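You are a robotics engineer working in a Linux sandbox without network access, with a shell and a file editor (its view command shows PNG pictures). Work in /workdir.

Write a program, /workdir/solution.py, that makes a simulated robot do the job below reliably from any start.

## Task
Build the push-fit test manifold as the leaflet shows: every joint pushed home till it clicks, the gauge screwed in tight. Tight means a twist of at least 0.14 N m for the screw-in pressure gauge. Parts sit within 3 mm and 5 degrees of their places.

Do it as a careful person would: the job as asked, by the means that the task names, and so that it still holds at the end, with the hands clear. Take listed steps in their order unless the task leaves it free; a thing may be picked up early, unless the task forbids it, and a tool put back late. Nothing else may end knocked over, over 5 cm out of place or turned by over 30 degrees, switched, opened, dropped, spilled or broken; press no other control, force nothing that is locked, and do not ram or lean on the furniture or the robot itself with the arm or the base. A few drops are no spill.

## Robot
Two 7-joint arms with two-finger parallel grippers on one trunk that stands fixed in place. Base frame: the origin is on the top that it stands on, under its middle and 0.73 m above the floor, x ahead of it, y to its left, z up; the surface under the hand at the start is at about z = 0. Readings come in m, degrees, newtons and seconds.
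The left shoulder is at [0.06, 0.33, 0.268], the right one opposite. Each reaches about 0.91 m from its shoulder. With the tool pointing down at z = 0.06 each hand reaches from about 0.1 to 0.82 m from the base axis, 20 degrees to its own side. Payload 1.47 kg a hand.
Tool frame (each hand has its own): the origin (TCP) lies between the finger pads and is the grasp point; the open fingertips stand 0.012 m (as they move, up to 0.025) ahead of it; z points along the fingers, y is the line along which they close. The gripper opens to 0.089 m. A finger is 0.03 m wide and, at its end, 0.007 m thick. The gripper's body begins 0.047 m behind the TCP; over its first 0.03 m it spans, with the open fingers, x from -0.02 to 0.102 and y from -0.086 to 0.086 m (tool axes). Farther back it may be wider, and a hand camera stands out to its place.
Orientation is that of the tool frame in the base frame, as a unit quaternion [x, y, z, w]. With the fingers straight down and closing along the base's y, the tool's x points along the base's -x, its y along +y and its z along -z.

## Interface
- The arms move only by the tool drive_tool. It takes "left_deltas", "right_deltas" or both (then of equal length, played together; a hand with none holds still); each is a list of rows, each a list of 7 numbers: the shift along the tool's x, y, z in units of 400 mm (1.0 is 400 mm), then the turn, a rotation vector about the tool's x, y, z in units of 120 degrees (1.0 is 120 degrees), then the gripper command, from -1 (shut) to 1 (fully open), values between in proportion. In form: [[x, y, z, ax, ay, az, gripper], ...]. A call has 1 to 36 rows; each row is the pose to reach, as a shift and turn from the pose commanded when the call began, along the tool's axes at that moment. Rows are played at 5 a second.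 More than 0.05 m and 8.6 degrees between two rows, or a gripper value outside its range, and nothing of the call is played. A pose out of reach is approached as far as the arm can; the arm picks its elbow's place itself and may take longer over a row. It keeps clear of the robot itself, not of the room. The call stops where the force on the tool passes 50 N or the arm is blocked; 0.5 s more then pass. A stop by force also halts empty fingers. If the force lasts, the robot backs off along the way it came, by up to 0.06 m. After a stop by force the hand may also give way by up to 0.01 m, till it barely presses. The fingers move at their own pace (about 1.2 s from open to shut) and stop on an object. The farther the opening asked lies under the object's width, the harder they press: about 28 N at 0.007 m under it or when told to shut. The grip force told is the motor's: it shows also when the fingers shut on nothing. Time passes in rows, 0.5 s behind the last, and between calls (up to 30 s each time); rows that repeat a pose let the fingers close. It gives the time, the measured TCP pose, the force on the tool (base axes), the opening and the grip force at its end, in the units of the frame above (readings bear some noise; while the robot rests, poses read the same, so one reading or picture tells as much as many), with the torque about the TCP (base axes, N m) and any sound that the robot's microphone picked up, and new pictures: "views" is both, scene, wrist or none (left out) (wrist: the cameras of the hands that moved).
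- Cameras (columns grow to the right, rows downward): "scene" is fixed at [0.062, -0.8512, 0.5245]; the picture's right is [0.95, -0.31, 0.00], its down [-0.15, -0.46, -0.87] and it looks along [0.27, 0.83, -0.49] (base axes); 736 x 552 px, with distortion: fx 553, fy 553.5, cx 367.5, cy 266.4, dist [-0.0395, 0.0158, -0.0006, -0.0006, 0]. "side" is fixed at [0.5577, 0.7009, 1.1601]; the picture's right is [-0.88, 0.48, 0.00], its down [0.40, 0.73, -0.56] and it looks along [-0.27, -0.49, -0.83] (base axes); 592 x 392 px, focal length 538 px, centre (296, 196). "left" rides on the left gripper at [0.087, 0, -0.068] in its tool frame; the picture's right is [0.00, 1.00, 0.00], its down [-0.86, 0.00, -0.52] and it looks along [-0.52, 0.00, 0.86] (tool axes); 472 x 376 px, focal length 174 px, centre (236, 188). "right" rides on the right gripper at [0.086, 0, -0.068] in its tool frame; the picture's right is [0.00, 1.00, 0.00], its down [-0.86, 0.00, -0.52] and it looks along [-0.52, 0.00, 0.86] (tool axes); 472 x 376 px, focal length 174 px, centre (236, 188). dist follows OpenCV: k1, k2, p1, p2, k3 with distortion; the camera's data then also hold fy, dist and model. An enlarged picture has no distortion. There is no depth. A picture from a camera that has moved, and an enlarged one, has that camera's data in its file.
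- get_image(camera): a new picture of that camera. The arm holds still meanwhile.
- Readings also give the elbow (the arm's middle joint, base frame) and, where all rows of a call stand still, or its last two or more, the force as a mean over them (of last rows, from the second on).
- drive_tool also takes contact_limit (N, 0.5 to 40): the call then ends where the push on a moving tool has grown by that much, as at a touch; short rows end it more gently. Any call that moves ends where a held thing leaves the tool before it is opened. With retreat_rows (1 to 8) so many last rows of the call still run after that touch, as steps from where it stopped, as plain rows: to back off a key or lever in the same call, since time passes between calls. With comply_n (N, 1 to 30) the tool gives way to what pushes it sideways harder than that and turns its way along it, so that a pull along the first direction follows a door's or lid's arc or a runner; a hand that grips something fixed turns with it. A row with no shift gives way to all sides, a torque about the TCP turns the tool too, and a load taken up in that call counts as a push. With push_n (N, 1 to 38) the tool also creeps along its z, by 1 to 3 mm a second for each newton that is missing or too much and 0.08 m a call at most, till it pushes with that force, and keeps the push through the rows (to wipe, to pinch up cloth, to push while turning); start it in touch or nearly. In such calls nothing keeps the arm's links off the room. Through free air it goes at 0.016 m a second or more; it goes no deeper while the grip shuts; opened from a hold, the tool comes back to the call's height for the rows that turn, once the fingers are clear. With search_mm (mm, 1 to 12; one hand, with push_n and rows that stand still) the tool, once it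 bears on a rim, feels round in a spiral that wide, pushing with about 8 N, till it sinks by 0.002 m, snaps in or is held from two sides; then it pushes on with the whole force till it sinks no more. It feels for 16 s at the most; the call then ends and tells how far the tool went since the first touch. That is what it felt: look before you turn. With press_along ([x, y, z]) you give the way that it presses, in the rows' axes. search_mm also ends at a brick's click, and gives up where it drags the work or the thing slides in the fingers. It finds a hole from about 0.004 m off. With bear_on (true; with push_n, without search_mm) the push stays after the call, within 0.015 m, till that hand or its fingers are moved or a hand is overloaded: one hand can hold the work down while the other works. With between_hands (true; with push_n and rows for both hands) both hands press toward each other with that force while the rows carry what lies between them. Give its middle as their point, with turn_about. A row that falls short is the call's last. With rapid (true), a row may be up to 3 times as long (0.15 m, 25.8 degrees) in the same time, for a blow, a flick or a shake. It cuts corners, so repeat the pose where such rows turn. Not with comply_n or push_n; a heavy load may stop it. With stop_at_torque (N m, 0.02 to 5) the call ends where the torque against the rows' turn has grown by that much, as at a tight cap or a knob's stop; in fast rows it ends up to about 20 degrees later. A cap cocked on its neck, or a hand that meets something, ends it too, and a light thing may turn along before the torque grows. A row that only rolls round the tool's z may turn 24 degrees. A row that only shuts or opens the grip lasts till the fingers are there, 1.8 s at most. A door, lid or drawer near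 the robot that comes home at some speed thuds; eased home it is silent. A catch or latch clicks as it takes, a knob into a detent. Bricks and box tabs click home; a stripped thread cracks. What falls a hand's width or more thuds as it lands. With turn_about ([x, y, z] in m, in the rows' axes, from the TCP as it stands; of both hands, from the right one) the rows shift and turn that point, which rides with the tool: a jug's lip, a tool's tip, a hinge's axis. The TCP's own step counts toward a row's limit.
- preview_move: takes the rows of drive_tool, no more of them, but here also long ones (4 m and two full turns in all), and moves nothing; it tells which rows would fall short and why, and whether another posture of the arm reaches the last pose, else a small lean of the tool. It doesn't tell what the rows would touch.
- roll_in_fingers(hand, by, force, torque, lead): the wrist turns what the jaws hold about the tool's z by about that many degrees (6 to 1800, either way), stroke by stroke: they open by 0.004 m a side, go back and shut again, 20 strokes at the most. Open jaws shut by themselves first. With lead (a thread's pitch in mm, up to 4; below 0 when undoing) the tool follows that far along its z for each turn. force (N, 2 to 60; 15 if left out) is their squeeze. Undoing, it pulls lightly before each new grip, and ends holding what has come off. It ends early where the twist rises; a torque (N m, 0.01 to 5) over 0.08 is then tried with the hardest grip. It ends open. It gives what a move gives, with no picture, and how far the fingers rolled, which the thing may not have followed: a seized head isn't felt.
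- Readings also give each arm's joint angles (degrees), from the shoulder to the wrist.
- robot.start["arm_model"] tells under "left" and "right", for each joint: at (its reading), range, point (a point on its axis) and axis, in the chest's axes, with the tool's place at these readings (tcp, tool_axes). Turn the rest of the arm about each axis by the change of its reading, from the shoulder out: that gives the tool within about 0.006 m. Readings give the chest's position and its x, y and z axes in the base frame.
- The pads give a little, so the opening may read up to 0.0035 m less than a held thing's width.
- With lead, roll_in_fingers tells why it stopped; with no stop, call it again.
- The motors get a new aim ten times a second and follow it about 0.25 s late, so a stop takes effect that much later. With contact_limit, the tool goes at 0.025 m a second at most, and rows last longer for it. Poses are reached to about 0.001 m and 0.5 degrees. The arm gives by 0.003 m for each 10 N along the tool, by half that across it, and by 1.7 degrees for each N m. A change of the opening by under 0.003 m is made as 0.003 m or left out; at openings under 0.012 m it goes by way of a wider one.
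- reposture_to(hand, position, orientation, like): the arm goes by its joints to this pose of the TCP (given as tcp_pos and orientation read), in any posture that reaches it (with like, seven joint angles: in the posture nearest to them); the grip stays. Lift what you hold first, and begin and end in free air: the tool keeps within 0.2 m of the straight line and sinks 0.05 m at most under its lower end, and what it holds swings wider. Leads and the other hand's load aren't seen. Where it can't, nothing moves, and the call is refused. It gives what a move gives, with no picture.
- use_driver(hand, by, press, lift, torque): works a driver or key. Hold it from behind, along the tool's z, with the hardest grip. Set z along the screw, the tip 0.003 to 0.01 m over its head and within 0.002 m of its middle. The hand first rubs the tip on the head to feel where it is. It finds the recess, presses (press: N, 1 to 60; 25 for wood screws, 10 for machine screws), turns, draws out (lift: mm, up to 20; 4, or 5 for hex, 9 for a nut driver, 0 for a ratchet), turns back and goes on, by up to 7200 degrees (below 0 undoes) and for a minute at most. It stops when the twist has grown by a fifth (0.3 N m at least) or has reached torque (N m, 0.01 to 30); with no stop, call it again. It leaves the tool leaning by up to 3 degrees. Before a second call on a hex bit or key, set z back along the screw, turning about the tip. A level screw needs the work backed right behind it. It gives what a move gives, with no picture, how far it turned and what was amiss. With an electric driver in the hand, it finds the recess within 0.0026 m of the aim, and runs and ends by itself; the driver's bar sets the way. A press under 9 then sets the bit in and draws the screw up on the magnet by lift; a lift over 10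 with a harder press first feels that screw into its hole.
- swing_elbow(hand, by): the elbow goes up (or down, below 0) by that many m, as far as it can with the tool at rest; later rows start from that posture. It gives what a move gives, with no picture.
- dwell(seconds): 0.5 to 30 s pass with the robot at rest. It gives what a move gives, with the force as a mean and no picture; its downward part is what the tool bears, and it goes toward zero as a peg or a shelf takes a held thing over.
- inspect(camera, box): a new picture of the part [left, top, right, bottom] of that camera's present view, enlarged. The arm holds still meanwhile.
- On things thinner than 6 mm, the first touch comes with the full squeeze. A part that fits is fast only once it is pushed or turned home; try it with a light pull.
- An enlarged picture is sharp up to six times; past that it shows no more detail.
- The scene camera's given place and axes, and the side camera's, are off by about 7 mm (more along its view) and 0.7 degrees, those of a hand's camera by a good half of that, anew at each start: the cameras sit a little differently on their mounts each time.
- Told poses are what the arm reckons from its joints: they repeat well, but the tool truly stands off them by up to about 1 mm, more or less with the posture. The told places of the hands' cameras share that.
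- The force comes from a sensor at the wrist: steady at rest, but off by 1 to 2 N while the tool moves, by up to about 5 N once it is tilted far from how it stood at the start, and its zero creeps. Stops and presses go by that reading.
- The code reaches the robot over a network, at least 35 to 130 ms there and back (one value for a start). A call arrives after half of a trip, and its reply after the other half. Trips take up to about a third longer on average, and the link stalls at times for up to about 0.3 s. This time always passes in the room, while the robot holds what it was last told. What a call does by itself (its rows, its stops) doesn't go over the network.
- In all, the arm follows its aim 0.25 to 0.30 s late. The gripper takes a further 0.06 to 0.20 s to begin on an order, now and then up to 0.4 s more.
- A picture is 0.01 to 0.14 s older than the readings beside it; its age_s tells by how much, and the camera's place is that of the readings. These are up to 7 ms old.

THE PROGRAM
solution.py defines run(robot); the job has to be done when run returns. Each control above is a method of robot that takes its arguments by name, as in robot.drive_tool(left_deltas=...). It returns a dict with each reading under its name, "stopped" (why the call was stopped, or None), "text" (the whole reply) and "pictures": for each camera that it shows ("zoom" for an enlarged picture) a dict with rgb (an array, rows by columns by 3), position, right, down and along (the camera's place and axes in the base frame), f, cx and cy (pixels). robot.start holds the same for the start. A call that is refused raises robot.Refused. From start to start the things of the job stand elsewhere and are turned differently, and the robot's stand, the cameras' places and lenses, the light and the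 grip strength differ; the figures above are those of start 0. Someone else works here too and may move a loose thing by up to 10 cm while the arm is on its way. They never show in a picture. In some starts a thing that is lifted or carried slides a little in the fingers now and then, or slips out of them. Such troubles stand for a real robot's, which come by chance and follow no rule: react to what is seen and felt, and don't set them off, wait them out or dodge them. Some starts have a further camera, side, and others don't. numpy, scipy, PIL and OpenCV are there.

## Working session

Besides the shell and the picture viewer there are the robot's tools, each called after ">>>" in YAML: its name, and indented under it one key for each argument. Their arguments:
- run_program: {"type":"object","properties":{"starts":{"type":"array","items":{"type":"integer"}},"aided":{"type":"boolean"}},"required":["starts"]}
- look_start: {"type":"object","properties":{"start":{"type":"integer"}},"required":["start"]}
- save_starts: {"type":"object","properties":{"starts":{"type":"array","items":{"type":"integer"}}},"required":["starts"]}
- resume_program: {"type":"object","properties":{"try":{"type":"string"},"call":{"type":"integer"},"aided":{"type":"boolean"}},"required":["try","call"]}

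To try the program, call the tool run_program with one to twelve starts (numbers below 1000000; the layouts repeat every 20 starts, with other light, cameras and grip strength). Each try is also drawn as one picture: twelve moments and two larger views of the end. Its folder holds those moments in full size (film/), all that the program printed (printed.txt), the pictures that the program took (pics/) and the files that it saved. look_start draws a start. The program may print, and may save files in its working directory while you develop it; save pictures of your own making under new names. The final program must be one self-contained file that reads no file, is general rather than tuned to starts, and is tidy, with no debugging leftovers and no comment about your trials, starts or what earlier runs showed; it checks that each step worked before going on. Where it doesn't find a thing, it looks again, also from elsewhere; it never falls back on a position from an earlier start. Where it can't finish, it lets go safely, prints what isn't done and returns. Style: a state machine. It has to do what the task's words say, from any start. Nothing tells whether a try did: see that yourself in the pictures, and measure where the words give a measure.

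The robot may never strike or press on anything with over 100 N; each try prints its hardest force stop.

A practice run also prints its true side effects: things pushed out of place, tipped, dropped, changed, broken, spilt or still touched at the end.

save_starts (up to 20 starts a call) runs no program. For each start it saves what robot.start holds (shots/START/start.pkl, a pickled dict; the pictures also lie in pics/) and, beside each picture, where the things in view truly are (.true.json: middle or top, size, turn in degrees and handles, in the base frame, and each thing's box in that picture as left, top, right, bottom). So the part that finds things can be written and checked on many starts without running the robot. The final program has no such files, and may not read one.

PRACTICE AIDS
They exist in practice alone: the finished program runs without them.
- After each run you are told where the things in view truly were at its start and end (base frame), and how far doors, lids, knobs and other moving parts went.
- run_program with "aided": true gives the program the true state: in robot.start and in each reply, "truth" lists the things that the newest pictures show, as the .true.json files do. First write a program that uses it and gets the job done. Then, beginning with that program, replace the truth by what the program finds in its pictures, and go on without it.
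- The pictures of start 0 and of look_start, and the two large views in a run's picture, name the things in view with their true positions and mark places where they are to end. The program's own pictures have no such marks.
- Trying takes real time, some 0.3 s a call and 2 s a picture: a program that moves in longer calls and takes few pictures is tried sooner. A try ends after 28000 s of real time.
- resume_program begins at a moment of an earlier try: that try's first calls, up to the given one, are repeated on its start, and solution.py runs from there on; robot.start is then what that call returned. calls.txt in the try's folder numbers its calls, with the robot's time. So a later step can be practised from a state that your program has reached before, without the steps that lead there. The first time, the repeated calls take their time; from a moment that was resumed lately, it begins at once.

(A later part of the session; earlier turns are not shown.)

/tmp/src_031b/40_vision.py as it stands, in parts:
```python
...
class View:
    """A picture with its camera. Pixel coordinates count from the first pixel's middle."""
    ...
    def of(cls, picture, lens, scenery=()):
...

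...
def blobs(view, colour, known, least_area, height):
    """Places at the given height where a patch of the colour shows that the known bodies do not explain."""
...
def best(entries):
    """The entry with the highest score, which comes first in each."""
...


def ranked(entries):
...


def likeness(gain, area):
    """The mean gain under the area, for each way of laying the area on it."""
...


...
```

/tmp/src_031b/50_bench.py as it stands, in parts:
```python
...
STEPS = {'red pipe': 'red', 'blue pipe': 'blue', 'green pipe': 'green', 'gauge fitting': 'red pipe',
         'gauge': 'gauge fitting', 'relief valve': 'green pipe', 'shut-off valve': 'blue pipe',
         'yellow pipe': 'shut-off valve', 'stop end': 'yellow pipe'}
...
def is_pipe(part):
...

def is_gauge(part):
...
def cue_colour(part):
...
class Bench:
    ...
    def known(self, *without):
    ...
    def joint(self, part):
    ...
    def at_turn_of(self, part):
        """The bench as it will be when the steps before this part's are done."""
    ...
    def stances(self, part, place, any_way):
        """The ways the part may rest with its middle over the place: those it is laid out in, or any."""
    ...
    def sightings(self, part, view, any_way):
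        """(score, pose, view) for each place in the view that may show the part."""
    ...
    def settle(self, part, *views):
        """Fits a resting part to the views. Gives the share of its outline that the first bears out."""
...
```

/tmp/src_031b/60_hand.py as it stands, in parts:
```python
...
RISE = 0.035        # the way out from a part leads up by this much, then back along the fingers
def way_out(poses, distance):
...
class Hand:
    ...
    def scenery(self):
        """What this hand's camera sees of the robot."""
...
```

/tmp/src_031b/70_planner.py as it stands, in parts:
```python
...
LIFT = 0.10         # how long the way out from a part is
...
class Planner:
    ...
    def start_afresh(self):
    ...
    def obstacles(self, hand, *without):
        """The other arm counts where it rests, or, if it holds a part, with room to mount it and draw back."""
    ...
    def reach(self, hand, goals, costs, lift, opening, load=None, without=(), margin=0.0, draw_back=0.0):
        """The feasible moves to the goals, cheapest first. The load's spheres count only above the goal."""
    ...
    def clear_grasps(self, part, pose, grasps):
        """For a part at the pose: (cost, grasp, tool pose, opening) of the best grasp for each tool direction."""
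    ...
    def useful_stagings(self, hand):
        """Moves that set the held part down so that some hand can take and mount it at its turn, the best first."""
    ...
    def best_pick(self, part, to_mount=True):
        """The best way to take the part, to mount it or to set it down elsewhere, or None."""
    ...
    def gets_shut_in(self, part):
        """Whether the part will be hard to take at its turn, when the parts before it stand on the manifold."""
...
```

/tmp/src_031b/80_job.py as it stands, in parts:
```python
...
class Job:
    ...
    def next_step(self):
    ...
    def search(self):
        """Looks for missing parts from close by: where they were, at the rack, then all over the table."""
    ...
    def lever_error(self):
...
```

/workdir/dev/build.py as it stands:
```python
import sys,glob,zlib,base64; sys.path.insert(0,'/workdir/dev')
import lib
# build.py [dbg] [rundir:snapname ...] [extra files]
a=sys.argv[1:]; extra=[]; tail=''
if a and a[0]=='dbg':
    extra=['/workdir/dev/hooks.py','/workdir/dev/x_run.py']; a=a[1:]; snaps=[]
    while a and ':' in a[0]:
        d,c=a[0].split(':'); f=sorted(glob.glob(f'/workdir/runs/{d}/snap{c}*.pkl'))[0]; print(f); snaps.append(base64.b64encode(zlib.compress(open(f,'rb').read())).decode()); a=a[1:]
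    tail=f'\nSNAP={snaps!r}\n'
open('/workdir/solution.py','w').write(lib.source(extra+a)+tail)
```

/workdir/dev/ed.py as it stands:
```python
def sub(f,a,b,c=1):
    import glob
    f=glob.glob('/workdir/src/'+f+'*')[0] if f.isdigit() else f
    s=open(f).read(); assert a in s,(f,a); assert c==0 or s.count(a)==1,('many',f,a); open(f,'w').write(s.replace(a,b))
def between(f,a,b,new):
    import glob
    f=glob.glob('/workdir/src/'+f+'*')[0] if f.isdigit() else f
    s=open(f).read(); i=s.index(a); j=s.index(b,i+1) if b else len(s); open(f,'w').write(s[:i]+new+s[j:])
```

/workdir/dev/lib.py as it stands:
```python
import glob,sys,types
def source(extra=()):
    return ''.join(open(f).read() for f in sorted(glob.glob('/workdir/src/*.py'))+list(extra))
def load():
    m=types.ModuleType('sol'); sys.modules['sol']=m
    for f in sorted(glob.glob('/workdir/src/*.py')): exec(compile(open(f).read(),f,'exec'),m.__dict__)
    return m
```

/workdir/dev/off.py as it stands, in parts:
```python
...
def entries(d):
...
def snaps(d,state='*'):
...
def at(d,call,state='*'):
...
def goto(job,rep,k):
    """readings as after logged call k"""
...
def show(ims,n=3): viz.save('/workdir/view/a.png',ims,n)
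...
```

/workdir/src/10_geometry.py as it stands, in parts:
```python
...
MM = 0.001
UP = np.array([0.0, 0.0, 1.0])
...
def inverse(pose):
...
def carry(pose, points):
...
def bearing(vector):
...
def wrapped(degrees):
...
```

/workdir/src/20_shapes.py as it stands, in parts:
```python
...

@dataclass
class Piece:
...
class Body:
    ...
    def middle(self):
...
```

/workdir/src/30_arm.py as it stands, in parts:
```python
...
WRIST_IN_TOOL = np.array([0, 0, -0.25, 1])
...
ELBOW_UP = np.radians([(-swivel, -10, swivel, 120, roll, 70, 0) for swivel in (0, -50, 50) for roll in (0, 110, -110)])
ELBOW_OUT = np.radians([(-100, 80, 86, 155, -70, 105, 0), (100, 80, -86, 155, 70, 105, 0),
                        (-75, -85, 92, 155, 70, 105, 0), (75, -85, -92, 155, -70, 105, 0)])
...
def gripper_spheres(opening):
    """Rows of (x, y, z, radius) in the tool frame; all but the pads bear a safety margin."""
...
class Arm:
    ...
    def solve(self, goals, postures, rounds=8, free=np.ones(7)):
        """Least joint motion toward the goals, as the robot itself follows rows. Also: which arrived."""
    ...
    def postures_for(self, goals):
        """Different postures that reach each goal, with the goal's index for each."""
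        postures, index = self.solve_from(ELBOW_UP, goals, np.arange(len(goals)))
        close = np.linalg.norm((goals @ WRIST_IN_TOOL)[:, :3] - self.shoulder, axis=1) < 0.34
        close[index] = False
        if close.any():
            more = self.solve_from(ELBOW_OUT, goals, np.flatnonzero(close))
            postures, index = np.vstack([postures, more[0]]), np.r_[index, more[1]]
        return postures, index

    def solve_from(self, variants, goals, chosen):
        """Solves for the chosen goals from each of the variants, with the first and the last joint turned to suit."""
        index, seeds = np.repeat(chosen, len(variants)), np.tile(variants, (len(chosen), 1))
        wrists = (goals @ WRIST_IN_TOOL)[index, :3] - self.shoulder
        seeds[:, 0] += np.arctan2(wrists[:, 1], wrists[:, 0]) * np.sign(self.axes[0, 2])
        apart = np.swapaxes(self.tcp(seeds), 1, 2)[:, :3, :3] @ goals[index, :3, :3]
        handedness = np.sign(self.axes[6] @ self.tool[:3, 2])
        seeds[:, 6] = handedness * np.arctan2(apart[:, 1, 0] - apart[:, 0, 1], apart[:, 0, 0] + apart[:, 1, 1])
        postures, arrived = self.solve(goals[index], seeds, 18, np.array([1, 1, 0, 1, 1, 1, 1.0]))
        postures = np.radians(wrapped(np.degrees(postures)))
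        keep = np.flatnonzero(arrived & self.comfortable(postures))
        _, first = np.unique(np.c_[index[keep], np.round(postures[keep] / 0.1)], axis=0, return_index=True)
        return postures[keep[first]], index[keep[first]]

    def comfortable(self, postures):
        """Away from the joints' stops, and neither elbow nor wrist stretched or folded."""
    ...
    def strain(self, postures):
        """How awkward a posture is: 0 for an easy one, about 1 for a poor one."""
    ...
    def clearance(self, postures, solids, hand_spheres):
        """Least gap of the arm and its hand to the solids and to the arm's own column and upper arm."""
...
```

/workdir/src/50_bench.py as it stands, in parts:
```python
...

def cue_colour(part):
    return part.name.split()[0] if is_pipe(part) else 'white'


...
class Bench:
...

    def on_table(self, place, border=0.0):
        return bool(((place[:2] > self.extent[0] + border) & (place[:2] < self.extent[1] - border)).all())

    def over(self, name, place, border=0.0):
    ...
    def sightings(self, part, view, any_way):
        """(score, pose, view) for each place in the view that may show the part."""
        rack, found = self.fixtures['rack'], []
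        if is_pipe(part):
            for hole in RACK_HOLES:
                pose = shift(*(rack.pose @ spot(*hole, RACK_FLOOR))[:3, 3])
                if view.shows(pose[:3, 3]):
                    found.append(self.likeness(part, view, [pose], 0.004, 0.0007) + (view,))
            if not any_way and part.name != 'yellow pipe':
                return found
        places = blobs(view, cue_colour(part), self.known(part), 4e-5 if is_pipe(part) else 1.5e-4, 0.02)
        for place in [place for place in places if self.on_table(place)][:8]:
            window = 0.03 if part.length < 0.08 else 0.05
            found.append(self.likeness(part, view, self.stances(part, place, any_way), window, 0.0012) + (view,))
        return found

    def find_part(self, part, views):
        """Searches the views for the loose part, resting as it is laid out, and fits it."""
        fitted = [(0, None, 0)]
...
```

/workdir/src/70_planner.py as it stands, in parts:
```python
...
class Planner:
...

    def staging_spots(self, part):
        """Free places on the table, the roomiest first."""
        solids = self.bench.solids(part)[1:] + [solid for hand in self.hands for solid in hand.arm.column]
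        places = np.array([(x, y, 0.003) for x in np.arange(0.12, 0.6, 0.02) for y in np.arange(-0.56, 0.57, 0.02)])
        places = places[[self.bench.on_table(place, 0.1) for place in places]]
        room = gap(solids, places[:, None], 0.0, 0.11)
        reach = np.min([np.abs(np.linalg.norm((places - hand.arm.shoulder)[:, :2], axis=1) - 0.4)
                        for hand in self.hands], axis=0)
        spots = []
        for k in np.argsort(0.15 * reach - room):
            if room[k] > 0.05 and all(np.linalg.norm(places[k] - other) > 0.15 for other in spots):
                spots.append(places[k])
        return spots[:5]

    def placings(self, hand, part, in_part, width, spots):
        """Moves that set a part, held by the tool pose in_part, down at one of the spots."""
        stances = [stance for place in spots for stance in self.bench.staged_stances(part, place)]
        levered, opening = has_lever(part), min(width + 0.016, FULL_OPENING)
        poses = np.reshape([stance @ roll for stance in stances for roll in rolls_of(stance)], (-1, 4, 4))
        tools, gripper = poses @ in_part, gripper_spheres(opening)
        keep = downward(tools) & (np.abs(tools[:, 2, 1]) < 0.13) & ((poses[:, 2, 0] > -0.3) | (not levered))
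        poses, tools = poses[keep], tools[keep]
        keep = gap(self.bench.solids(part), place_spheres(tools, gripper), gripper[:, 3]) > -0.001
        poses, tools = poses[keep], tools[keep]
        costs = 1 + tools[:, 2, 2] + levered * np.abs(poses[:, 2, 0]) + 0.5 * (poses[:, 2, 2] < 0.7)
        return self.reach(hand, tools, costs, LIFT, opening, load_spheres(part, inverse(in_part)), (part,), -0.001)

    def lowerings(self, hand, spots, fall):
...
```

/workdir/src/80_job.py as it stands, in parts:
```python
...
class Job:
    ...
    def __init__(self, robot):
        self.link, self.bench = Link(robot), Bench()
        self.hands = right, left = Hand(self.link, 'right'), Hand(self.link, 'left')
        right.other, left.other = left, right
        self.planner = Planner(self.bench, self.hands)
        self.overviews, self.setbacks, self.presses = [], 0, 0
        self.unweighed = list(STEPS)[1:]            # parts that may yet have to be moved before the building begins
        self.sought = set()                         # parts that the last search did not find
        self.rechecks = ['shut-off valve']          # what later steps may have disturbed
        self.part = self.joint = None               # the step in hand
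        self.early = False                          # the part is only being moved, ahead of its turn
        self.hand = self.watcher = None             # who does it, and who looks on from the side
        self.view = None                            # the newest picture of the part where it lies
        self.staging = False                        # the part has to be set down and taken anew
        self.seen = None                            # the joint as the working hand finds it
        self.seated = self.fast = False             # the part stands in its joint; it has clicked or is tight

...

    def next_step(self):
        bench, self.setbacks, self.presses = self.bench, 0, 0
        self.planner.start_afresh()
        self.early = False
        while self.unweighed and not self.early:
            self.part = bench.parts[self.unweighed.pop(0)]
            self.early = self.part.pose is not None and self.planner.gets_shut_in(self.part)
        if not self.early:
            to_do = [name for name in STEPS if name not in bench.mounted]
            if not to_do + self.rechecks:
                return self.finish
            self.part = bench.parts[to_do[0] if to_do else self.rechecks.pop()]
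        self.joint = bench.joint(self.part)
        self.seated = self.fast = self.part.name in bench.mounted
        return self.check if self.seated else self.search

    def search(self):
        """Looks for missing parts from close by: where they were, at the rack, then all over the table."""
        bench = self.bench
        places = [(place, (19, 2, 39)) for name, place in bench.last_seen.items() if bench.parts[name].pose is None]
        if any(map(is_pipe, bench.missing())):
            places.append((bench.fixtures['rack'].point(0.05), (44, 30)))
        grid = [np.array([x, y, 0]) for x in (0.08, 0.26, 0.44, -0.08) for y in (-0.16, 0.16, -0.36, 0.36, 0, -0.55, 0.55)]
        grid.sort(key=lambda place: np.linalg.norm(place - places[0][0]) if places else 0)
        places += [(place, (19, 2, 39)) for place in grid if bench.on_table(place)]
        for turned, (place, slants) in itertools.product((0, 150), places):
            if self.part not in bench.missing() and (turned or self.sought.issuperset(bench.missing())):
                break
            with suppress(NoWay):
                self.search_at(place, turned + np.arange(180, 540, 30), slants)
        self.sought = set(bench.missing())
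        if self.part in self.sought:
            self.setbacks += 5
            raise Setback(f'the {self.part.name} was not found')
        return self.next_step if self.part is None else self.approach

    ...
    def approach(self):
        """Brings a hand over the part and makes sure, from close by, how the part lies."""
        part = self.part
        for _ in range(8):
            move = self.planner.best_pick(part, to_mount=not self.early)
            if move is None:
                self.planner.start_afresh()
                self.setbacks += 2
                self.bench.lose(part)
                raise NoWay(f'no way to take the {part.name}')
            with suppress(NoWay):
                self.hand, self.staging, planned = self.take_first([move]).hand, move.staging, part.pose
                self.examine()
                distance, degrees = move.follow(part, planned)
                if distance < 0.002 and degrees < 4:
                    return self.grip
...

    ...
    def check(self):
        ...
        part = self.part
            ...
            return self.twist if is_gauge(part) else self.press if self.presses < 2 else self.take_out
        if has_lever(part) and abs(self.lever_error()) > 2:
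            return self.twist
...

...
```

```bash
cd /workdir; f() { sed -n "$2" runs/032_start$1/log.txt | sed 's/  */ /g; s/\[ /[/g; s/ \]/]/g' | cut -c1-${W:-190}; }; f 168 '344,406p' | grep -v "resemb"; echo; f 168 '54,66p';
```

```text
== grip gauge fitting call 226 pitch -90 [-13. 0. 10.] cost 1.15 left
227 drive l 5 t 433.4 [148.7 -68.4 62.1] F [-0.2 -0.9 0.2] T [0.12 -0.02 -0.01] w 0.0465 0.1 
 fit 41 gauge fitting support 0.73 moved [-0. -0. 0.1] [-0.1 -0. -0.] at [155.8 -75.5 13.7] lean 91.5
 fit 41 gauge fitting support 0.76 moved [-0. -0. 0.1] [-0.1 -0. -0.] at [155.8 -75.5 13.7] lean 91.5
229 drive l 1 t 434.6 [148.4 -68. 54.8] F [0. -0.6 0.4] T [0.08 0. -0.02] w 0.0465 0.0 
230 drive l 10 {'contact_limit': 6} t 437.2 [149.2 -68.3 26.5] F [-0.3 -0.6 0.2] T [0.07 -0.04 -0.01] w 0.0465 0.0 
231 drive l 1 t 438.9 [149.2 -68.3 26.6] F [-0.2 -0.4 0.5] T [0.06 -0.03 -0.02] w 0.0248 28.0 
232 drive l 6 t 440.7 [149.4 -68. 62.1] F [0. -0.4 -0.2] T [0.05 -0.01 -0.02] w 0.0248 13.1 
233 drive l 4 t 442.1 [147.9 -67. 126.5] F [-0.2 -0.4 0.] T [0.04 -0.04 -0.02] w 0.0248 27.8 
 in_tool [10. -0.5 8.] [-0.93 0. 0.368]
 fit 42 gauge fitting support 0.64 moved [0.7 -0. 5.] [-16.4 -13.8 -0.2] at [155.2 -74.2 118.7] lean 112.9
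== carry gauge fitting call 234
!! setback no way to get a hand there
== recover gauge fitting call 234
235 drive r 1 t 443.4 [219.9 -519.8 430.2] F [-0.1 -0.3 -0.5] T [0.04 0.01 -0.01] w 0.0465 0.0 
 in_tool [10.3 -0.6 8.8] [-0.941 0. 0.338]
 fit 43 gauge fitting support 0.67 moved [0.1 -0.3 -1.1] [1.4 1.2 0.] at [155.3 -74.4 117.6] lean 111.0
== set_down gauge fitting call 236
237 repos l 0 t 449.6 [483.3 -70.4 414.7] F [0.2 -0.4 0.] T [0.03 0.01 0.] w 0.0248 27.9 [50 -11 -7 123 -8 16 24] 
238 repos l 0 t 452.1 [538.4 304.9 494.7] F [0.2 -0.6 0.] T [0.01 0.03 0.04] w 0.0248 27.7 [9 -29 2 123 -36 43 -11] 
239 repos l 0 t 454.1 [534.7 421.3 227.2] F [0.1 -0.5 -0.1] T [0.04 0. 0.02] w 0.0248 28.2 [0 -13 -10 143 -30 22 -22] 
240 repos l 0 t 456.0 [570.1 510.3 127.7] F [-0.2 -0.4 0.1] T [0.03 -0.03 -0.04] w 0.0248 27.6 [-16 24 1 102 -12 61 -54] 
241 drive l 1 t 456.8 [569.9 510.2 127.9] F [-0.2 -0.3 0.1] T [0.01 -0.03 -0.04] w 0.0248 27.9 
 in_tool [10.4 -0.4 8.8] [-0.94 0. 0.341]
 fit 44 gauge fitting support 0.66 moved [-0.1 -0.2 -0.] [-0.1 -0.1 0.] at [576.1 504.7 117.1] lean 97.8
243 drive l 5 t 459.2 [560.1 519.9 64.2] F [-0.3 -0.5 0.2] T [0.05 -0.04 -0.05] w 0.0248 27.7 
244 drive l 8 {'contact_limit': 6} t 461.5 [560.3 520. 35.1] F [0. -0.8 0.1] T [0.08 0. -0.05] w 0.0248 28.7 
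245 drive l 12 {'contact_limit': 3} t 463.4 [560.4 519.8 31.5] F [0. -0.6 0.9] T [0.07 0.03 -0.04] w 0.0248 27.7 stopped in row 7 (left hand): the force on the tool changed by as much as was
246 drive l 1 t 464.6 [560.4 519.8 31.5] F [0.1 -0.7 0.4] T [0.08 0.02 -0.04] w 0.0432 0.0 
247 drive l 5 t 466.3 [560.2 519.9 63.2] F [-0.1 -0.7 0.3] T [0.07 -0.02 -0.05] w 0.0432 0.0 
248 drive l 4 t 467.9 [568.8 510.3 127.1] F [0.1 -0.6 0.3] T [0.07 0.02 -0.05] w 0.0432 0.0 
 fit 45 gauge fitting support 0.72 moved [-1.1 0.8 -0.6] [4.4 3.6 -0.3] at [566.6 514. 17.3] lean 92.2
 fit 46 gauge fitting support 0.59 moved [-0. 0.4 3.1] [1.5 -1.7 -0.8] at [536.9 544.3 16.2] lean 87.7
== approach gauge fitting call 249
250 repos l 0 t 471.3 [558.4 522.7 126.6] F [-0.3 -0.6 0.4] T [0.09 -0.04 -0.02] w 0.0432 0.1 [-21 18 0 111 3 50 -69] 
251 drive l 1 t 472.6 [558.5 522.6 126.6] F [-0.2 -0.6 0.5] T [0.08 -0.04 -0.02] w 0.0473 0.1 
 fit 47 gauge fitting support 0.77 moved [-0.7 0.2 2.2] [0.3 -0.2 0.1] at [565.2 515. 16.3] lean 92.1
 fit 48 gauge fitting support 0.61 moved [-1.8 2.1 -1.5] [-5.2 -0.6 -1.] at [533.8 546.9 11.6] lean 83.8
== grip gauge fitting call 252 pitch -90 [-10. 0. 10.] cost 0.59 left
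253 drive l 5 t 475.0 [558.3 521.4 60.9] F [0. -0.7 0.5] T [0.08 0. -0.01] w 0.0473 0.1 
 fit 49 gauge fitting support 0.73 moved [-0.7 0.8 -0.1] [0.3 0.4 -0.1] at [564.5 515.7 14.] lean 91.6
 fit 49 gauge fitting support 0.75 moved [-0.7 0.8 -0.1] [0.3 0.4 -0.1] at [564.5 515.7 14.] lean 91.6
255 drive l 1 t 476.4 [557.5 522.6 51.9] F [-0.2 -0.6 0.2] T [0.08 -0.03 -0.01] w 0.0473 0.0 
256 drive l 10 {'contact_limit': 6} t 479.8 [558. 522.3 23.8] F [0.1 -2.1 2.7] T [0.05 0.02 0.02] w 0.0473 0.9 
257 drive l 1 t 481.7 [557.8 523.3 25.8] F [-0.8 -1.4 6.6] T [0.06 0.09 -0.02] w 0.0248 27.9 
258 drive l 5 t 483.4 [557. 522.4 56.2] F [-0.2 -0.6 0.] T [0.05 -0.03 -0.02] w 0.0248 28.0 
259 drive l 4 t 485.1 [556.2 524.5 123.2] F [0. -0.6 0.3] T [0.07 0. -0.02] w 0.0 10.8 stopped in row 4 (left hand): the held thing left the tool; the commanded pose is now the measured one 
!! setback the lift was stopped
== recover gauge fitting call 259
260 drive l 1 t 486.4 [556.3 524.4 123.1] F [-0.2 -0.7 0.4] T [0.08 -0.04 -0.01] w 0.0267 0.1 
== search gauge fitting call 260
261 repos l 0 t 488.1 [554.2 522.1 217.1] F [0.3 -0.7 0.6] T [0.07 0.05 -0.02] w 0.0267 0.1 [-22 12 1 104 0 64 -81] 
262 drive l 1 t 489.3 [554.2 522.3 216.5] F [-0.1 -0.4 0.4] T [0.04 -0.01 -0.02] w 0.04 0.1 
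266 repos l 0 t 492.9 [565.9 409.5 483.8] F [-0.3 -0.7 0.] T [0.06 -0.05 0.04] w 0.04 0.0 [-17 -14 5 102 8 62 -61] 
267 repos l 0 t 498.0 [561. 637.7 164.2] F [-0.1 -0.5 0.3] T [0.06 -0.02 -0.01] w 0.04 0.1 [-31 22 -3 100 11 53 117] 
268 drive l 1 t 498.8 [561. 637.7 164.] F [-0.2 -0.5 0.2] T [0.05 -0.04 0.] w 0.04 0.0 
 pin_down gauge fitting [573. 633. 13.] True [572.5 633.4 13.2] [-0.87 0.49 -0.01]

== grip shut-off valve call 63 pitch 75 [16. 0. 14.] cost 3.25 right
64 drive r 5 t 143.9 [159.9 29.5 64.6] F [0.1 -0.4 -0.1] T [0.07 0.01 -0.01] w 0.0465 0.0 
 fit 4 shut-off valve support 0.68 moved [-0.5 -0.6 -0.2] [0.1 0.7 0.] at [150.5 17.9 13.] lean 89.6
 fit 4 shut-off valve support 0.68 moved [-0.5 -0.6 -0.2] [0.1 0.7 0.] at [150.5 17.9 13.] lean 89.6
 resemblance 0.40 grip
66 drive r 1 t 145.2 [159.7 28.7 57.5] F [0. -0.5 -0.5] T [0.06 0. 0.] w 0.0465 0.0 
67 drive r 10 {'contact_limit': 6} t 147.8 [158.6 28.9 29.7] F [0.1 -0.2 -0.3] T [0.03 0.01 -0.01] w 0.0465 0.1 
68 drive r 1 t 149.3 [159.2 29.2 29.7] F [0.4 -0.3 0.] T [0.08 0.02 -0.02] w 0.0255 27.6 
69 drive r 5 t 150.9 [158.9 29.2 64.3] F [0.2 -0.2 -0.8] T [0.02 0.04 -0.01] w 0.0255 27.8 
70 drive r 4 t 152.3 [168.7 42.3 126.8] F [0. -0.2 -0.5] T [0.01 0. 0.] w 0.0 16.7 stopped in row 4 (right hand): the held thing left the tool; the commanded pose is now the measured one ['s
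!! setback the lift was stopped
== recover shut-off valve call 70
71 drive r 1 t 153.8 [168.7 42.4 126.7] F [-0.1 -0.2 -0.5] T [0.02 0. 0.] w 0.0267 0.0 
```

```bash
cd /workdir; python - <<'E'
import sys; sys.path.insert(0,'dev')
from ed import *
between('50','def cue_colour(part):','@dataclass','''def cues(part):
    """Colours of which the part shows one however it lies, each with the least area that counts."""
    if is_pipe(part):
        return [(part.name.split()[0], 4e-5)]
    return [('white', 1.5e-4)] + [('brass', 4e-5)] * is_gauge(part)


''')
sub('50',"""        places = blobs(view, cue_colour(part), self.known(part), 4e-5 if is_pipe(part) else 1.5e-4, 0.02)
        for place in [place for place in places if self.on_table(place)][:8]:
            window = 0.03 if part.length < 0.08 else 0.05
            found.append(self.likeness(part, view, self.stances(part, place, any_way), window, 0.0012) + (view,))
        return found
""","""        window = 0.03 if part.length < 0.08 else 0.05
        for colour, least_area in cues(part):
            for place in list(filter(self.on_table, blobs(view, colour, self.known(part), least_area, 0.02)))[:8]:
                found.append(self.likeness(part, view, self.stances(part, place, any_way), window, 0.0012) + (view,))
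        return [sighting for sighting in found if self.on_table(sighting[1][:3, 3])]
""")
sub('50',"""    def on_table(self, place, border=0.0):
        return bool(((place[:2] > self.extent[0] + border) & (place[:2] < self.extent[1] - border)).all())
""","""    def inland(self, places):
        \"\"\"How far each place lies from the table's nearest edge.\"\"\"
        return np.minimum(places[..., :2] - self.extent[0], self.extent[1] - places[..., :2]).min(-1)

    def on_table(self, place):
        return bool(self.inland(place) > 0)
""")
sub('70',"""        places = places[[self.bench.on_table(place, 0.1) for place in places]]
""","""        places = places[self.bench.inland(places) > 0.1]
""")
sub('70',"np.argsort(0.15 * reach - room)","np.argsort(0.15 * reach + 0.05 * self.edge_cost(places) - room)")
sub('70',"""    def staging_spots(self, part):""","""    def edge_cost(self, places):
        \"\"\"Near the table's edge a part may roll off, or against the wall.\"\"\"
        return 8 * np.maximum(0, 0.22 - self.bench.inland(places))

    def staging_spots(self, part):""")
sub('70',"""        costs = 1 + tools[:, 2, 2] + levered * np.abs(poses[:, 2, 0]) + 0.5 * (poses[:, 2, 2] < 0.7)
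""","""        costs = 1 + tools[:, 2, 2] + levered * np.abs(poses[:, 2, 0]) + 0.5 * (poses[:, 2, 2] < 0.7)
        costs += self.edge_cost(poses[:, :3, 3])
""")
sub('80',"for x in (0.08, 0.26, 0.44, -0.08) for y","for x in (0.08, 0.26, 0.44, 0.6, -0.08) for y")
sub('80',"""        for _ in range(8):
            move = self.planner.best_pick""","""        for attempt in range(8):
            move = self.planner.best_pick""")
sub('80',"if distance < 0.002 and degrees < 4:","if distance < max(2, attempt + 1) * MM and degrees < 4 + attempt:")
sub('80',"abs(self.lever_error()) > 2:","abs(self.lever_error()) > min(2 + 0.25 * self.setbacks, 3.5):")
between('80','    def next_step(self):','    def search(self):','''    def next_step(self):
        bench, self.setbacks, self.presses = self.bench, 0, 0
        self.planner.start_afresh()
        to_do = [name for name in STEPS if name not in bench.mounted]
        if not to_do + self.rechecks:
            return self.finish
        self.part = self.part_to_move(to_do[1:])
        self.early = self.part is not None
        if not self.early:
            self.part = bench.parts[to_do[0] if to_do else self.rechecks.pop()]
        self.joint = bench.joint(self.part)
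        self.seated = self.fast = self.part.name in bench.mounted
        return self.check if self.seated else self.search

    def part_to_move(self, later):
        """A part of the later steps that would get shut in where it lies and can be taken now, or None."""
        for name in [name for name in later if name in self.unweighed]:
            part = self.bench.parts[name]
            if part.pose is None or not self.planner.gets_shut_in(part):
                self.unweighed.remove(name)
            elif self.planner.best_pick(part, to_mount=False):
                self.unweighed.remove(name)
                return part
        return None

''')
sub('80',"""        self.unweighed = list(STEPS)[1:]            # parts that may yet have to be moved before the building begins""",
"""        self.unweighed = set(STEPS)                 # parts that may yet have to be moved ahead of their turn""")
E
grep -n "on_table(" src/*.py; cd dev; cat > t61.py <<'E'
from off import *
d='032_start154'; E=entries(d)
job,rep=at(d,319,'search'); goto(job,rep,321); h=job.hands[1]; p=job.part
view=View.of(E[322][2]['pictures']['zoom'],h.lens,h.scenery())
for s,pose,_ in ranked(job.bench.sightings(p,view,True)): print(round(s,2),carry(pose,p.length/2*UP),pose[:3,2])
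s,p.pose,_=best(job.bench.sightings(p,view,True)); job.bench.settle(p,view); pl=job.planner
for i in range(4):
    t=time.time(); mv=pl.best_pick(p); 
    print(mv and (mv.hand.side,mv.grasp.pitch,mv.cost,mv.staging,mv.goal[:3,2]),time.time()-t)
    if not mv or not mv.staging: break
    h=mv.hand; h.load,h.in_tool,h.span=p,inverse(mv.goal)@p.pose,mv.grasp.width
    ms=pl.useful_stagings(h); p.pose=ms[0].goal@h.in_tool; h.load=None; print('  ->',p.middle(),p.pose[:3,2],ms[0].cost)
E
python t61.py
```

```text
src/50_bench.py:99:    def on_table(self, place):
src/50_bench.py:138:                places = [place for place in blobs(view, cue, known, area, height) if self.on_table(place)][:5]
src/50_bench.py:200:        return [sighting for sighting in found if self.on_table(sighting[1][:3, 3])]
src/70_planner.py:425:        plain &= [self.bench.on_table(place) for place in backdrops]    # white parts show best against the table
src/80_job.py:175:        places += [(place, (19, 2, 39)) for place in grid if bench.on_table(place)]
src/80_job.py:278:        self.put_on_table(lambda: self.planner.useful_stagings(self.hand))
src/80_job.py:283:    def put_on_table(self, plan):
src/80_job.py:545:                self.put_on_table(lambda: self.planner.stagings(self.hand, fall=np.inf))
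0.26 [0.6433 0.3111 0.0215] [ 0. -0. -1.]
-0.14 [0.5345 0.1365 0.025 ] [0. 1. 0.]
('left', -135, np.float64(7.028276573357821), True, array([ 0.6121,  0.3532, -0.7075])) 0.8583285808563232
  -> [0.48  0.28  0.025] [0.5   0.866 0.   ] 5.762826762182944
('left', 45, np.float64(4.48005144164577), True, array([-0.3536, -0.6124, -0.7071])) 0.8557000160217285
  -> [0.46   0.44   0.0215] [-0.  0.  1.] 0.9989407465659207
('left', 0, np.float64(0.5948895874022723), False, array([ 0., -0., -1.])) 0.4333457946777344
```

```bash
cd /workdir; python dev/build.py dbg 032_start154:319_search; sed -n '316,322p' runs/032_start154/calls.txt | cut -c1-150; cat dev/x_drop.py
```

```text
/workdir/runs/032_start154/snap319_search.pkl
316 542.3 s drive_tool
317 542.4 s inspect
318 544.1 s drive_tool
319 546.2 s reposture_to
320 547.0 s drive_tool
321 547.0 s inspect
322 549.8 s reposture_to

_grip=Job.grip; _dropped={}
def _grip_drop(job):
    nxt=_grip(job); name=job.part.name; rnd=np.random.default_rng(int(abs(job.link.robot.start['left_tcp_pos'][0])*1e5)+len(_dropped)*7+len(job.bench.mounted))
    if name not in _dropped:
        _dropped[name]=1
        if rnd.random()<0.45:
            h=job.hand; job.link.robot.note('   DROP',name); h.move(shift(*rnd.uniform(-.012,.012,2))@h.aim); h.set_opening(h.span+.008); h.set_opening(0); h.confirm_hold()
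    return nxt
Job.grip=_grip_drop
```

>>> resume_program:
  try: "032_start154"
  call: 318

```text
start 154: the program ran to its end; ended at 1028 s after 231 calls; force stops 0; side effects: none; picture: runs/033_start154/film.png
truly, at the start (base frame, m): red-taped copper pipe middle [0.345, 0.335, 0.07], turned -90.0 degrees; blue-taped copper pipe middle [0.345, 0.275, 0.043], turned -90.0 degrees; green-taped copper pipe middle [0.265, 0.335, 0.055], turned -90.0 degrees; push-fit gauge fitting middle [0.403, -0.19, 0.013], turned 74.0 degrees; screw-in pressure gauge middle [0.255, -0.412, 0.027], turned -128.0 degrees; push-fit relief valve middle [0.322, -0.514, 0.012], turned 57.0 degrees; push-fit shut-off valve middle [0.357, -0.131, 0.011], turned -107.0 degrees; yellow-taped copper pipe middle [0.185, 0.353, 0.008], turned -98.0 degrees; push-fit stop end middle [0.324, 0.061, 0.016], turned -121.0 degrees; leaflet middle [0.556, -0.05, 0.133], turned -85.0 degrees
truly, at the end (base frame, m): red-taped copper pipe middle [0.265, 0.0, 0.117], turned -93.0 degrees; blue-taped copper pipe middle [0.265, 0.095, 0.09], turned -34.0 degrees; green-taped copper pipe middle [0.265, -0.095, 0.102], turned -26.0 degrees; push-fit gauge fitting middle [0.265, 0.0, 0.183], turned -104.0 degrees; screw-in pressure gauge middle [0.265, 0.0, 0.214], turned -10.0 degrees; push-fit relief valve middle [0.265, -0.095, 0.166], turned -23.0 degrees; push-fit shut-off valve middle [0.26, 0.095, 0.144], turned -90.0 degrees; yellow-taped copper pipe middle [0.185, 0.353, 0.008], turned -98.0 degrees; push-fit stop end middle [0.324, 0.061, 0.016], turned -121.0 degrees
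grip: the lift was stopped
approach: no way to take the yellow pipe
approach: no way to take the yellow pipe
approach: no way to take the yellow pipe
approach: no way to take the yellow pipe
approach: no way to take the yellow pipe
Not done: yellow pipe, stop end
clock 1028.3 cpu 90
```

```bash
cd /workdir; grep -n "^== \(grip\|set_down\|recover\|twist\|press\|take_out\|approach\)\|!!\|pin_down\|REFUSED" runs/033_start154/log.txt | cut -c1-150; cd dev; cat > t62.py <<'E'
from off import *
d='033_start154'
c=[c for c,f in snaps(d,'approach') if pickle.load(open(f,'rb'))['job']['part'][1]=='yellow pipe'][0]
job,rep=at(d,c,'approach'); p=job.part; pl=job.planner; b=job.bench
print(p.middle(),p.pose[:3,2],b.fixtures['rack'].pose[:3,3],bearing(b.fixtures['rack'].pose[:3,0]),[h.arm.shoulder for h in job.hands])
ch=pl.clear_grasps(p,p.pose,pl.grasps[p.name]); print(len(ch))
rnd=np.random.default_rng(0)
for c,g,t,o in sorted(ch,key=lambda c:c[0])[:14]:
  print(g.pitch,round(c,2),t[:3,3].round(3),t[:3,2].round(2),t[:3,0].round(2),o)
  for h in job.hands:
    a=h.arm
    q=rnd.uniform(np.maximum(a.low,-3.1),np.minimum(a.high,3.1),(300,7)); q,ok=a.solve(t[None],q,60); q=np.radians(wrapped(np.degrees(q)))
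    ins=ok&((q>a.low+.05)&(q<a.high-.05)).all(1); cl=a.clearance(q,pl.obstacles(h,p),gripper_spheres(o))
    print('    ',h.side,'ok',ok.sum(),'inside',ins.sum(),'clear',(ins&(cl>0)).sum(),'comf',(ins&(cl>0)&a.comfortable(q)).sum(),'max cl %.0f'%(1000*cl[ins].max(initial=-1)),'found',len(a.postures_for(t[None])[0]),len(pl.reach(h,t[None],[0],LIFT,o,without=(p,))))
E
python t62.py
```

```text
7:   pin_down gauge [638. 308.  22.] True [636.6 309.   21.7] [ 0.   -0.01 -1.  ]
8:== approach gauge call 327
15:== grip gauge call 330 pitch -135 [-12.   0.  17.] cost 6.83 left
27:== set_down gauge call 338
42:== approach gauge call 348
50:== grip gauge call 352 pitch -60 [-12.   0.  39.] cost 4.72 left
60:!! setback the lift was stopped
61:== recover gauge call 359
68:   pin_down gauge [465. 385.  22.] True [470.5 393.   19.3] [-0.31 -0.67  0.67]
69:== approach gauge call 367
76:== grip gauge call 370 pitch 0 [-0.  0. 36.] cost 1.10 left
131:== approach relief valve call 400
142:== grip relief valve call 405 pitch -90 [-13.   0.  10.] cost 1.82 right
197:== approach shut-off valve call 432
209:== grip shut-off valve call 438 pitch -90 [-16.   0.  40.] cost 2.02 left
270:== twist shut-off valve call 472
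291:== approach yellow pipe call 488
292:!! setback no way to take the yellow pipe
293:== recover yellow pipe call 488
305:   pin_down yellow pipe [185. 354.   8.] True [185.  353.9   7.6] [-1.    0.03 -0.  ]
306:== approach yellow pipe call 501
307:!! setback no way to take the yellow pipe
308:== recover yellow pipe call 501
322:   pin_down yellow pipe [186. 353.   8.] True [185.  353.8   7.6] [-1.    0.03 -0.  ]
323:== approach yellow pipe call 516
324:!! setback no way to take the yellow pipe
325:== recover yellow pipe call 516
339:   pin_down yellow pipe [186. 353.   8.] True [184.9 353.8   7.6] [-1.    0.03 -0.  ]
340:== approach yellow pipe call 531
341:!! setback no way to take the yellow pipe
342:== recover yellow pipe call 531
356:   pin_down yellow pipe [186. 353.   7.] True [184.9 353.9   7.6] [-1.    0.03 -0.  ]
357:== approach yellow pipe call 546
358:!! setback no way to take the yellow pipeTraceback (most recent call last):
  File "/workdir/dev/t62.py", line 4, in <module>
    job,rep=at(d,c,'approach'); p=job.part; pl=job.planner; b=job.bench
            ~~^^^^^^^^^^^^^^^^
  File "/workdir/dev/off.py", line 39, in at
    job=Job(rep); job.link.reading.update(snap['reading']); put_snap(job,snap); return job,rep
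  File "/workdir/src/80_job.py", line 27, in __init__
    self.hands = right, left = Hand(self.link, 'right'), Hand(self.link, 'left')
                               ~~~~^^^^^^^^^^^^^^^^^^^^
  File "/workdir/src/60_hand.py", line 62, in __init__
    picture = link.reading['pictures'][side]
              ~~~~~~~~~~~~~~~~~~~~~~~~^^^^^^
KeyError: 'right'
```

```bash
cd /workdir/dev; cat > t62.py <<'E'
from off import *
d='032_start154'
job,rep=at(d,88,'approach'); p=job.part; pl=job.planner; b=job.bench
print(p.middle(),p.pose[:3,2],b.fixtures['rack'].pose[:3,3],bearing(b.fixtures['rack'].pose[:3,0]),[h.arm.shoulder for h in job.hands])
with b.at_turn_of(p):
 ch=pl.clear_grasps(p,p.pose,pl.grasps[p.name]); print(len(ch))
 rnd=np.random.default_rng(0)
 for c,g,t,o in sorted(ch,key=lambda c:c[0])[:20]:
  print(g.pitch,round(c,2),t[:3,3].round(3),t[:3,2].round(2),t[:3,0].round(2),o)
  for h in job.hands:
    a=h.arm
    q=rnd.uniform(np.maximum(a.low,-3.1),np.minimum(a.high,3.1),(300,7)); q,ok=a.solve(t[None],q,60); q=np.radians(wrapped(np.degrees(q)))
    ins=ok&((q>a.low+.05)&(q<a.high-.05)).all(1); cl=a.clearance(q,pl.obstacles(h,p),gripper_spheres(o))
    print('    ',h.side,'ok',ok.sum(),'inside',ins.sum(),'clear',(ins&(cl>0)).sum(),'comf',(ins&(cl>0)&a.comfortable(q)).sum(),'max cl %.0f'%(1000*cl[ins].max(initial=-1)),'found',len(a.postures_for(t[None])[0]),len(pl.reach(h,t[None],[0],LIFT,o,without=(p,))))
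E
python t62.py
```

```text
[0.1849 0.3538 0.0076] [-0.9995  0.0321 -0.003 ] [0.3053 0.3062 0.    ] 0.2587094412657539 [array([ 0.0602, -0.33  ,  0.268 ]), array([0.0602, 0.33  , 0.268 ])]
5
-105 0.21 [0.207 0.353 0.03 ] [-0.26  0.01 -0.97] [ 0.97 -0.03 -0.26] 0.035
     right ok 178 inside 165 clear 0 comf 0 max cl -1 found 3 0
     left ok 300 inside 95 clear 73 comf 0 max cl 3 found 0 0
-90 0.27 [0.213 0.353 0.027] [ 0. -0. -1.] [ 1.   -0.03  0.  ] 0.035
     right ok 182 inside 127 clear 0 comf 0 max cl -32 found 3 0
     left ok 300 inside 63 clear 23 comf 0 max cl 3 found 0 0
120 0.33 [0.212 0.353 0.031] [-0.5   0.02 -0.87] [-0.87  0.03  0.5 ] 0.035
     right ok 0 inside 0 clear 0 comf 0 max cl -1000 found 0 0
     left ok 300 inside 107 clear 78 comf 14 max cl 4 found 0 0
-120 0.33 [0.212 0.353 0.031] [-0.5   0.02 -0.87] [ 0.87 -0.03 -0.5 ] 0.035
     right ok 0 inside 0 clear 0 comf 0 max cl -1000 found 0 0
     left ok 300 inside 139 clear 108 comf 29 max cl 4 found 0 0
135 0.35 [0.216 0.353 0.03 ] [-0.7   0.02 -0.71] [-0.71  0.02  0.7 ] 0.035
     right ok 0 inside 0 clear 0 comf 0 max cl -1000 found 0 0
     left ok 300 inside 106 clear 93 comf 42 max cl 4 found 1 0
```

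```bash
cd /workdir/dev; cat > t63.py <<'E'
from off import *
E=entries('032_start154'); ims=[]
for k in range(75,89):
    if E[k][0]=='inspect': ims.append(E[k][2]['pictures']['zoom']['rgb'])
show(ims[:3],3)
E
python t63.py
```

```text
(no output)
```

View /workdir/view/a.png

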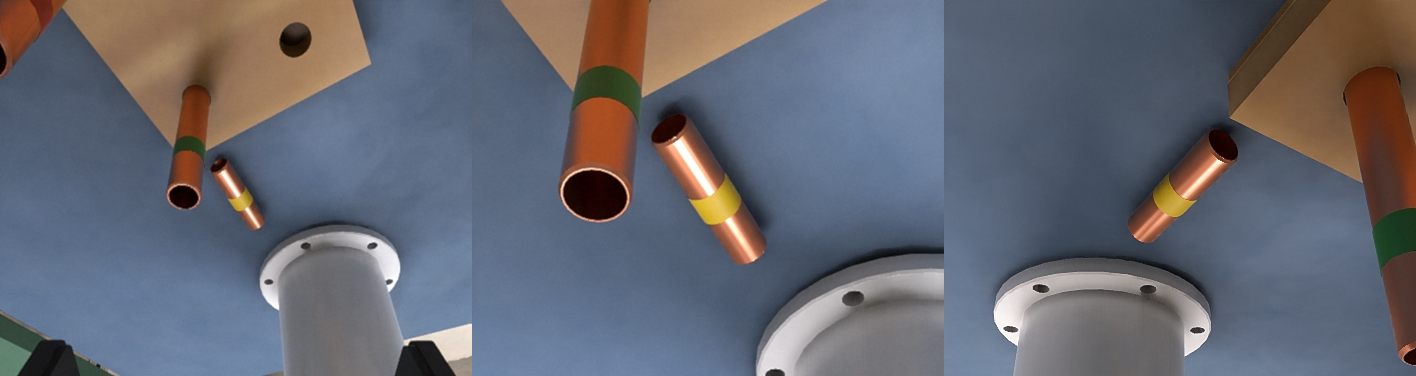

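```bash
cd /workdir/dev; cat > t62.py <<'E'
from off import *
d='032_start154'
job,rep=at(d,88,'approach'); p=job.part; pl=job.planner; b=job.bench
with b.at_turn_of(p):
 ch=pl.clear_grasps(p,p.pose,pl.grasps[p.name]); print(len(ch))
 rnd=np.random.default_rng(0)
 for c,g,t,o in sorted(ch,key=lambda c:c[0])[2:]:
    print(g.pitch,round(c,2),t[:3,3].round(3),t[:3,2].round(2),t[:3,0].round(2),o)
    h=job.hands[1]; a=h.arm
    w=(t@WRIST_IN_TOOL)[:3]-a.shoulder; print('  wrist',w,np.linalg.norm(w),bearing(w)*np.sign(a.axes[0,2]), np.degrees(a.postures_for(t[None])[0]).round())
    q=rnd.uniform(np.maximum(a.low,-3.1),np.minimum(a.high,3.1),(300,7)); q,ok=a.solve(t[None],q,60); q=np.radians(wrapped(np.degrees(q)))
    ins=ok&((q>a.low+.05)&(q<a.high-.05)).all(1); cl=a.clearance(q,pl.obstacles(h,p),gripper_spheres(o))
    k=np.flatnonzero(ins&(cl>0)&a.comfortable(q)); k=k[np.argsort(a.strain(q[k]))][:8]
    for i in k:
        q2=a.solve(way_out(t,RISE)[None],q[i][None],4)[0]; q3=a.solve(way_out(t,LIFT)[None],q2,4)[0]
        print('    ',np.degrees(q[i]).round(),round(cl[i]*1000),a.strain(q[i]).round(2),np.degrees(q2[0]).round(),np.degrees(q3[0]).round(),a.clearance(np.vstack([q2,q3]),pl.obstacles(h,p),gripper_spheres(o)).round(3))
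E
python t62.py
```

```text
5
120 0.33 [0.212 0.353 0.031] [-0.5   0.02 -0.87] [-0.87  0.03  0.5 ] 0.035
  wrist [ 0.2757  0.0189 -0.02  ] 0.2770593043112501 -3.9293275963065235 []
     [  70.  -58.  -87.  161.  -55.   83. -140.] 4 0.83 [  66.  -60.  -78.  161.  -48.   88. -141.] [  69.  -59.  -69.  152.  -39.   95. -142.] [0.013 0.034]
     [-110.   60.   93.  161.  -56.   84. -139.] 4 0.84 [-114.   61.  102.  161.  -49.   89. -141.] [-110.   60.  110.  152.  -40.   96. -141.] [-0.004 -0.018]
     [  70.  -55.  -87.  162.  -53.   80. -142.] 4 0.85 [  65.  -57.  -77.  161.  -46.   86. -143.] [  68.  -57.  -69.  152.  -38.   94. -144.] [0.013 0.04 ]
     [  69.  -52.  -86.  162.  -52.   78. -143.] 4 0.86 [  64.  -55.  -76.  161.  -45.   85. -144.] [  67.  -55.  -68.  153.  -37.   92. -145.] [0.013 0.042]
     [-110.   56.   93.  162.  -54.   81. -141.] 4 0.86 [-115.   58.  103.  161.  -47.   87. -142.] [-111.   58.  111.  152.  -38.   94. -143.] [-0.004 -0.017]
     [-110.   56.   93.  162.  -54.   81. -141.] 4 0.87 [-115.   57.  103.  161.  -47.   87. -143.] [-112.   57.  111.  152.  -38.   94. -143.] [-0.004 -0.017]
     [-110.   55.   93.  162.  -53.   80. -142.] 4 0.87 [-115.   57.  103.  161.  -47.   86. -143.] [-112.   57.  111.  152.  -38.   94. -144.] [-0.004 -0.017]
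     [  68.  -46.  -85.  163.  -48.   74. -146.] 4 0.88 [  62.  -49.  -74.  162.  -42.   81. -148.] [  65.  -50.  -66.  153.  -34.   90. -148.] [0.013 0.042]
-120 0.33 [0.212 0.353 0.031] [-0.5   0.02 -0.87] [ 0.87 -0.03 -0.5 ] 0.035
  wrist [ 0.2757  0.0189 -0.02  ] 0.2770593043112501 -3.9293275963065697 []
     [-109.   70.   91.  160.  -60.   92.   45.] 3 0.79 [-112.   71.  100.  160.  -53.   96.   44.] [-106.   69.  108.  151.  -43.  102.   45.] [0.007 0.008]
     [ 71. -67. -88. 161. -59.  90.  44.] 4 0.8 [ 68. -68. -79. 160. -52.  94.  43.] [ 73. -67. -71. 151. -42. 100.  43.] [0.013 0.015]
     [ 71. -66. -88. 161. -59.  89.  44.] 4 0.8 [ 68. -67. -79. 160. -51.  94.  43.] [ 72. -66. -71. 151. -42. 100.  43.] [0.014 0.016]
     [-110.   58.   93.  161.  -55.   83.   40.] 4 0.85 [-114.   59.  103.  161.  -48.   88.   38.] [-111.   59.  111.  152.  -39.   95.   38.] [0.028 0.034]
     [-112.   46.   96.  163.  -48.   74.   33.] 4 0.92 [-118.   49.  107.  162.  -42.   81.   32.] [-116.   50.  114.  153.  -34.   89.   31.] [0.028 0.037]
     [ 65. -34. -79. 164. -39.  66.  26.] 4 0.93 [ 57. -40. -68. 163. -36.  75.  26.] [ 59. -42. -61. 154. -29.  85.  25.] [0.028 0.05 ]
     [ 64. -32. -78. 164. -38.  64.  24.] 4 0.94 [ 56. -39. -67. 163. -35.  74.  25.] [ 58. -41. -60. 154. -28.  84.  24.] [0.028 0.05 ]
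     [-75. -39.  82. 164.  38.  65. -38.] 4 0.95 [-67. -44.  71. 163.  34.  74. -38.] [-68. -46.  64. 154.  28.  84. -37.] [0.015 0.012]
135 0.35 [0.216 0.353 0.03 ] [-0.7   0.02 -0.71] [-0.71  0.02  0.7 ] 0.035
  wrist [ 0.3318  0.0171 -0.0604] 0.33770109364900364 -2.9561494808944375 [[ -96.  107.   86.  144.  -63.  129. -117.]]
     [ -92.   64.   81.  148.  -50.   95. -136.] 4 0.35 [ -96.   63.   88.  148.  -45.   99. -137.] [ -90.   61.   93.  138.  -38.  104. -138.] [0.011 0.024]
     [ -92.   63.   81.  148.  -49.   94. -137.] 4 0.35 [ -96.   62.   88.  149.  -44.   98. -138.] [ -90.   60.   93.  139.  -37.  104. -139.] [0.011 0.028]
     [ 87.  67. -80. 149.  48.  91. 127.] 4 0.36 [ 90.  66. -88. 149.  42.  95. 128.] [ 85.  65. -93. 139.  36. 101. 129.] [0.003 0.028]
     [ 87.  66. -80. 149.  47.  91. 128.] 4 0.36 [ 90.  65. -88. 149.  42.  94. 128.] [ 85.  64. -93. 139.  35. 101. 129.] [0.004 0.028]
     [ 87.  64. -80. 149.  46.  89. 129.] 4 0.37 [ 90.  63. -88. 149.  41.  93. 129.] [ 86.  62. -93. 139.  34. 100. 131.] [0.006 0.029]
     [ 86.  61. -80. 149.  45.  87. 131.] 4 0.37 [ 90.  60. -88. 150.  39.  91. 131.] [ 86.  59. -92. 140.  33.  98. 133.] [0.01  0.031]
     [ 86.  59. -79. 150.  44.  86. 132.] 4 0.38 [ 90.  58. -88. 150.  38.  90. 133.] [ 86.  57. -92. 140.  32.  97. 134.] [0.013 0.033]
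     [-91. -81.  98. 147.  53. 101. 121.] 4 0.39 [-90. -79.  92. 148.  47. 104. 120.] [-96. -78.  86. 138.  41. 109. 120.] [-0.003  0.028]
```

```bash
cd /workdir; python - <<'E'
import sys; sys.path.insert(0,'dev')
from ed import *
between('30','ELBOW_OUT = ','MAST = ','''ELBOW_OUT = np.radians([(-side * (88 + 14 * sense), sense * raised, side * 88, 155, -side * sense * 60, 90, 0)
                        for side in (-1, 1) for sense in (-1, 1) for raised in (50, 78)])
''')
sub('30',"self.solve_from(ELBOW_UP, goals,","self.solve_from(ELBOW_UP, 2, goals,")
sub('30',"self.solve_from(ELBOW_OUT, goals,","self.solve_from(ELBOW_OUT, 1, goals,")
sub('30','''    def solve_from(self, variants, goals, chosen):
        """Solves for the chosen goals from each of the variants, with the first and the last joint turned to suit."""''',
'''    def solve_from(self, variants, kept_joint, goals, chosen):
        """Solves for the chosen goals from each of the variants, keeping one of its joints as it is."""''')
sub('30',"18, np.array([1, 1, 0, 1, 1, 1, 1.0]))","18, np.arange(7) != kept_joint)")
sub('30',"axis=1) < 0.34","axis=1) < 0.36")
E
python dev/t56.py | grep -v "^  r"; cd dev; cat > t64.py <<'E'
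from off import *
d='032_start154'
job,rep=at(d,88,'approach'); p=job.part; pl=job.planner; b=job.bench
def sh(mv): print(mv and (mv.hand.side,mv.grasp.pitch,round(mv.cost,2),mv.staging,mv.goal[:3,2],np.degrees(mv.posture).round()))
sh(pl.best_pick(p,False))
with b.at_turn_of(p):
    sh(pl.best_pick(p))
print(pl.gets_shut_in(p))
E
python t64.py
```

```text
right [-175. -116. -175.   -3. -175.  -95. -175.] [175. 118. 175. 181. 175. 178. 175.]
[((2, False, False), 2), ((2, True, True), 3), ((3, False, False), 32), ((3, True, False), 2), ((3, True, True), 19), ((4, False, False), 55), ((4, True, False), 2), ((4, True, True), 21), ((5, False, False), 28), ((5, True, False), 1), ((5, True, True), 23)]
left [-175. -116. -175.   -3. -175.  -95. -175.] [175. 118. 175. 181. 175. 178. 175.]
[((2, False, False), 8), ((2, True, True), 4), ((3, False, False), 33), ((3, True, False), 3), ((3, True, True), 18), ((4, False, False), 42), ((4, True, False), 1), ((4, True, True), 33), ((5, False, False), 20), ((5, True, False), 1), ((5, True, True), 22)]
None
('left', 135, np.float64(4.01), True, array([-0.7046,  0.0226, -0.7092]), array([ 87.,  48., -92., 141.,  28.,  93., 140.]))
True
```

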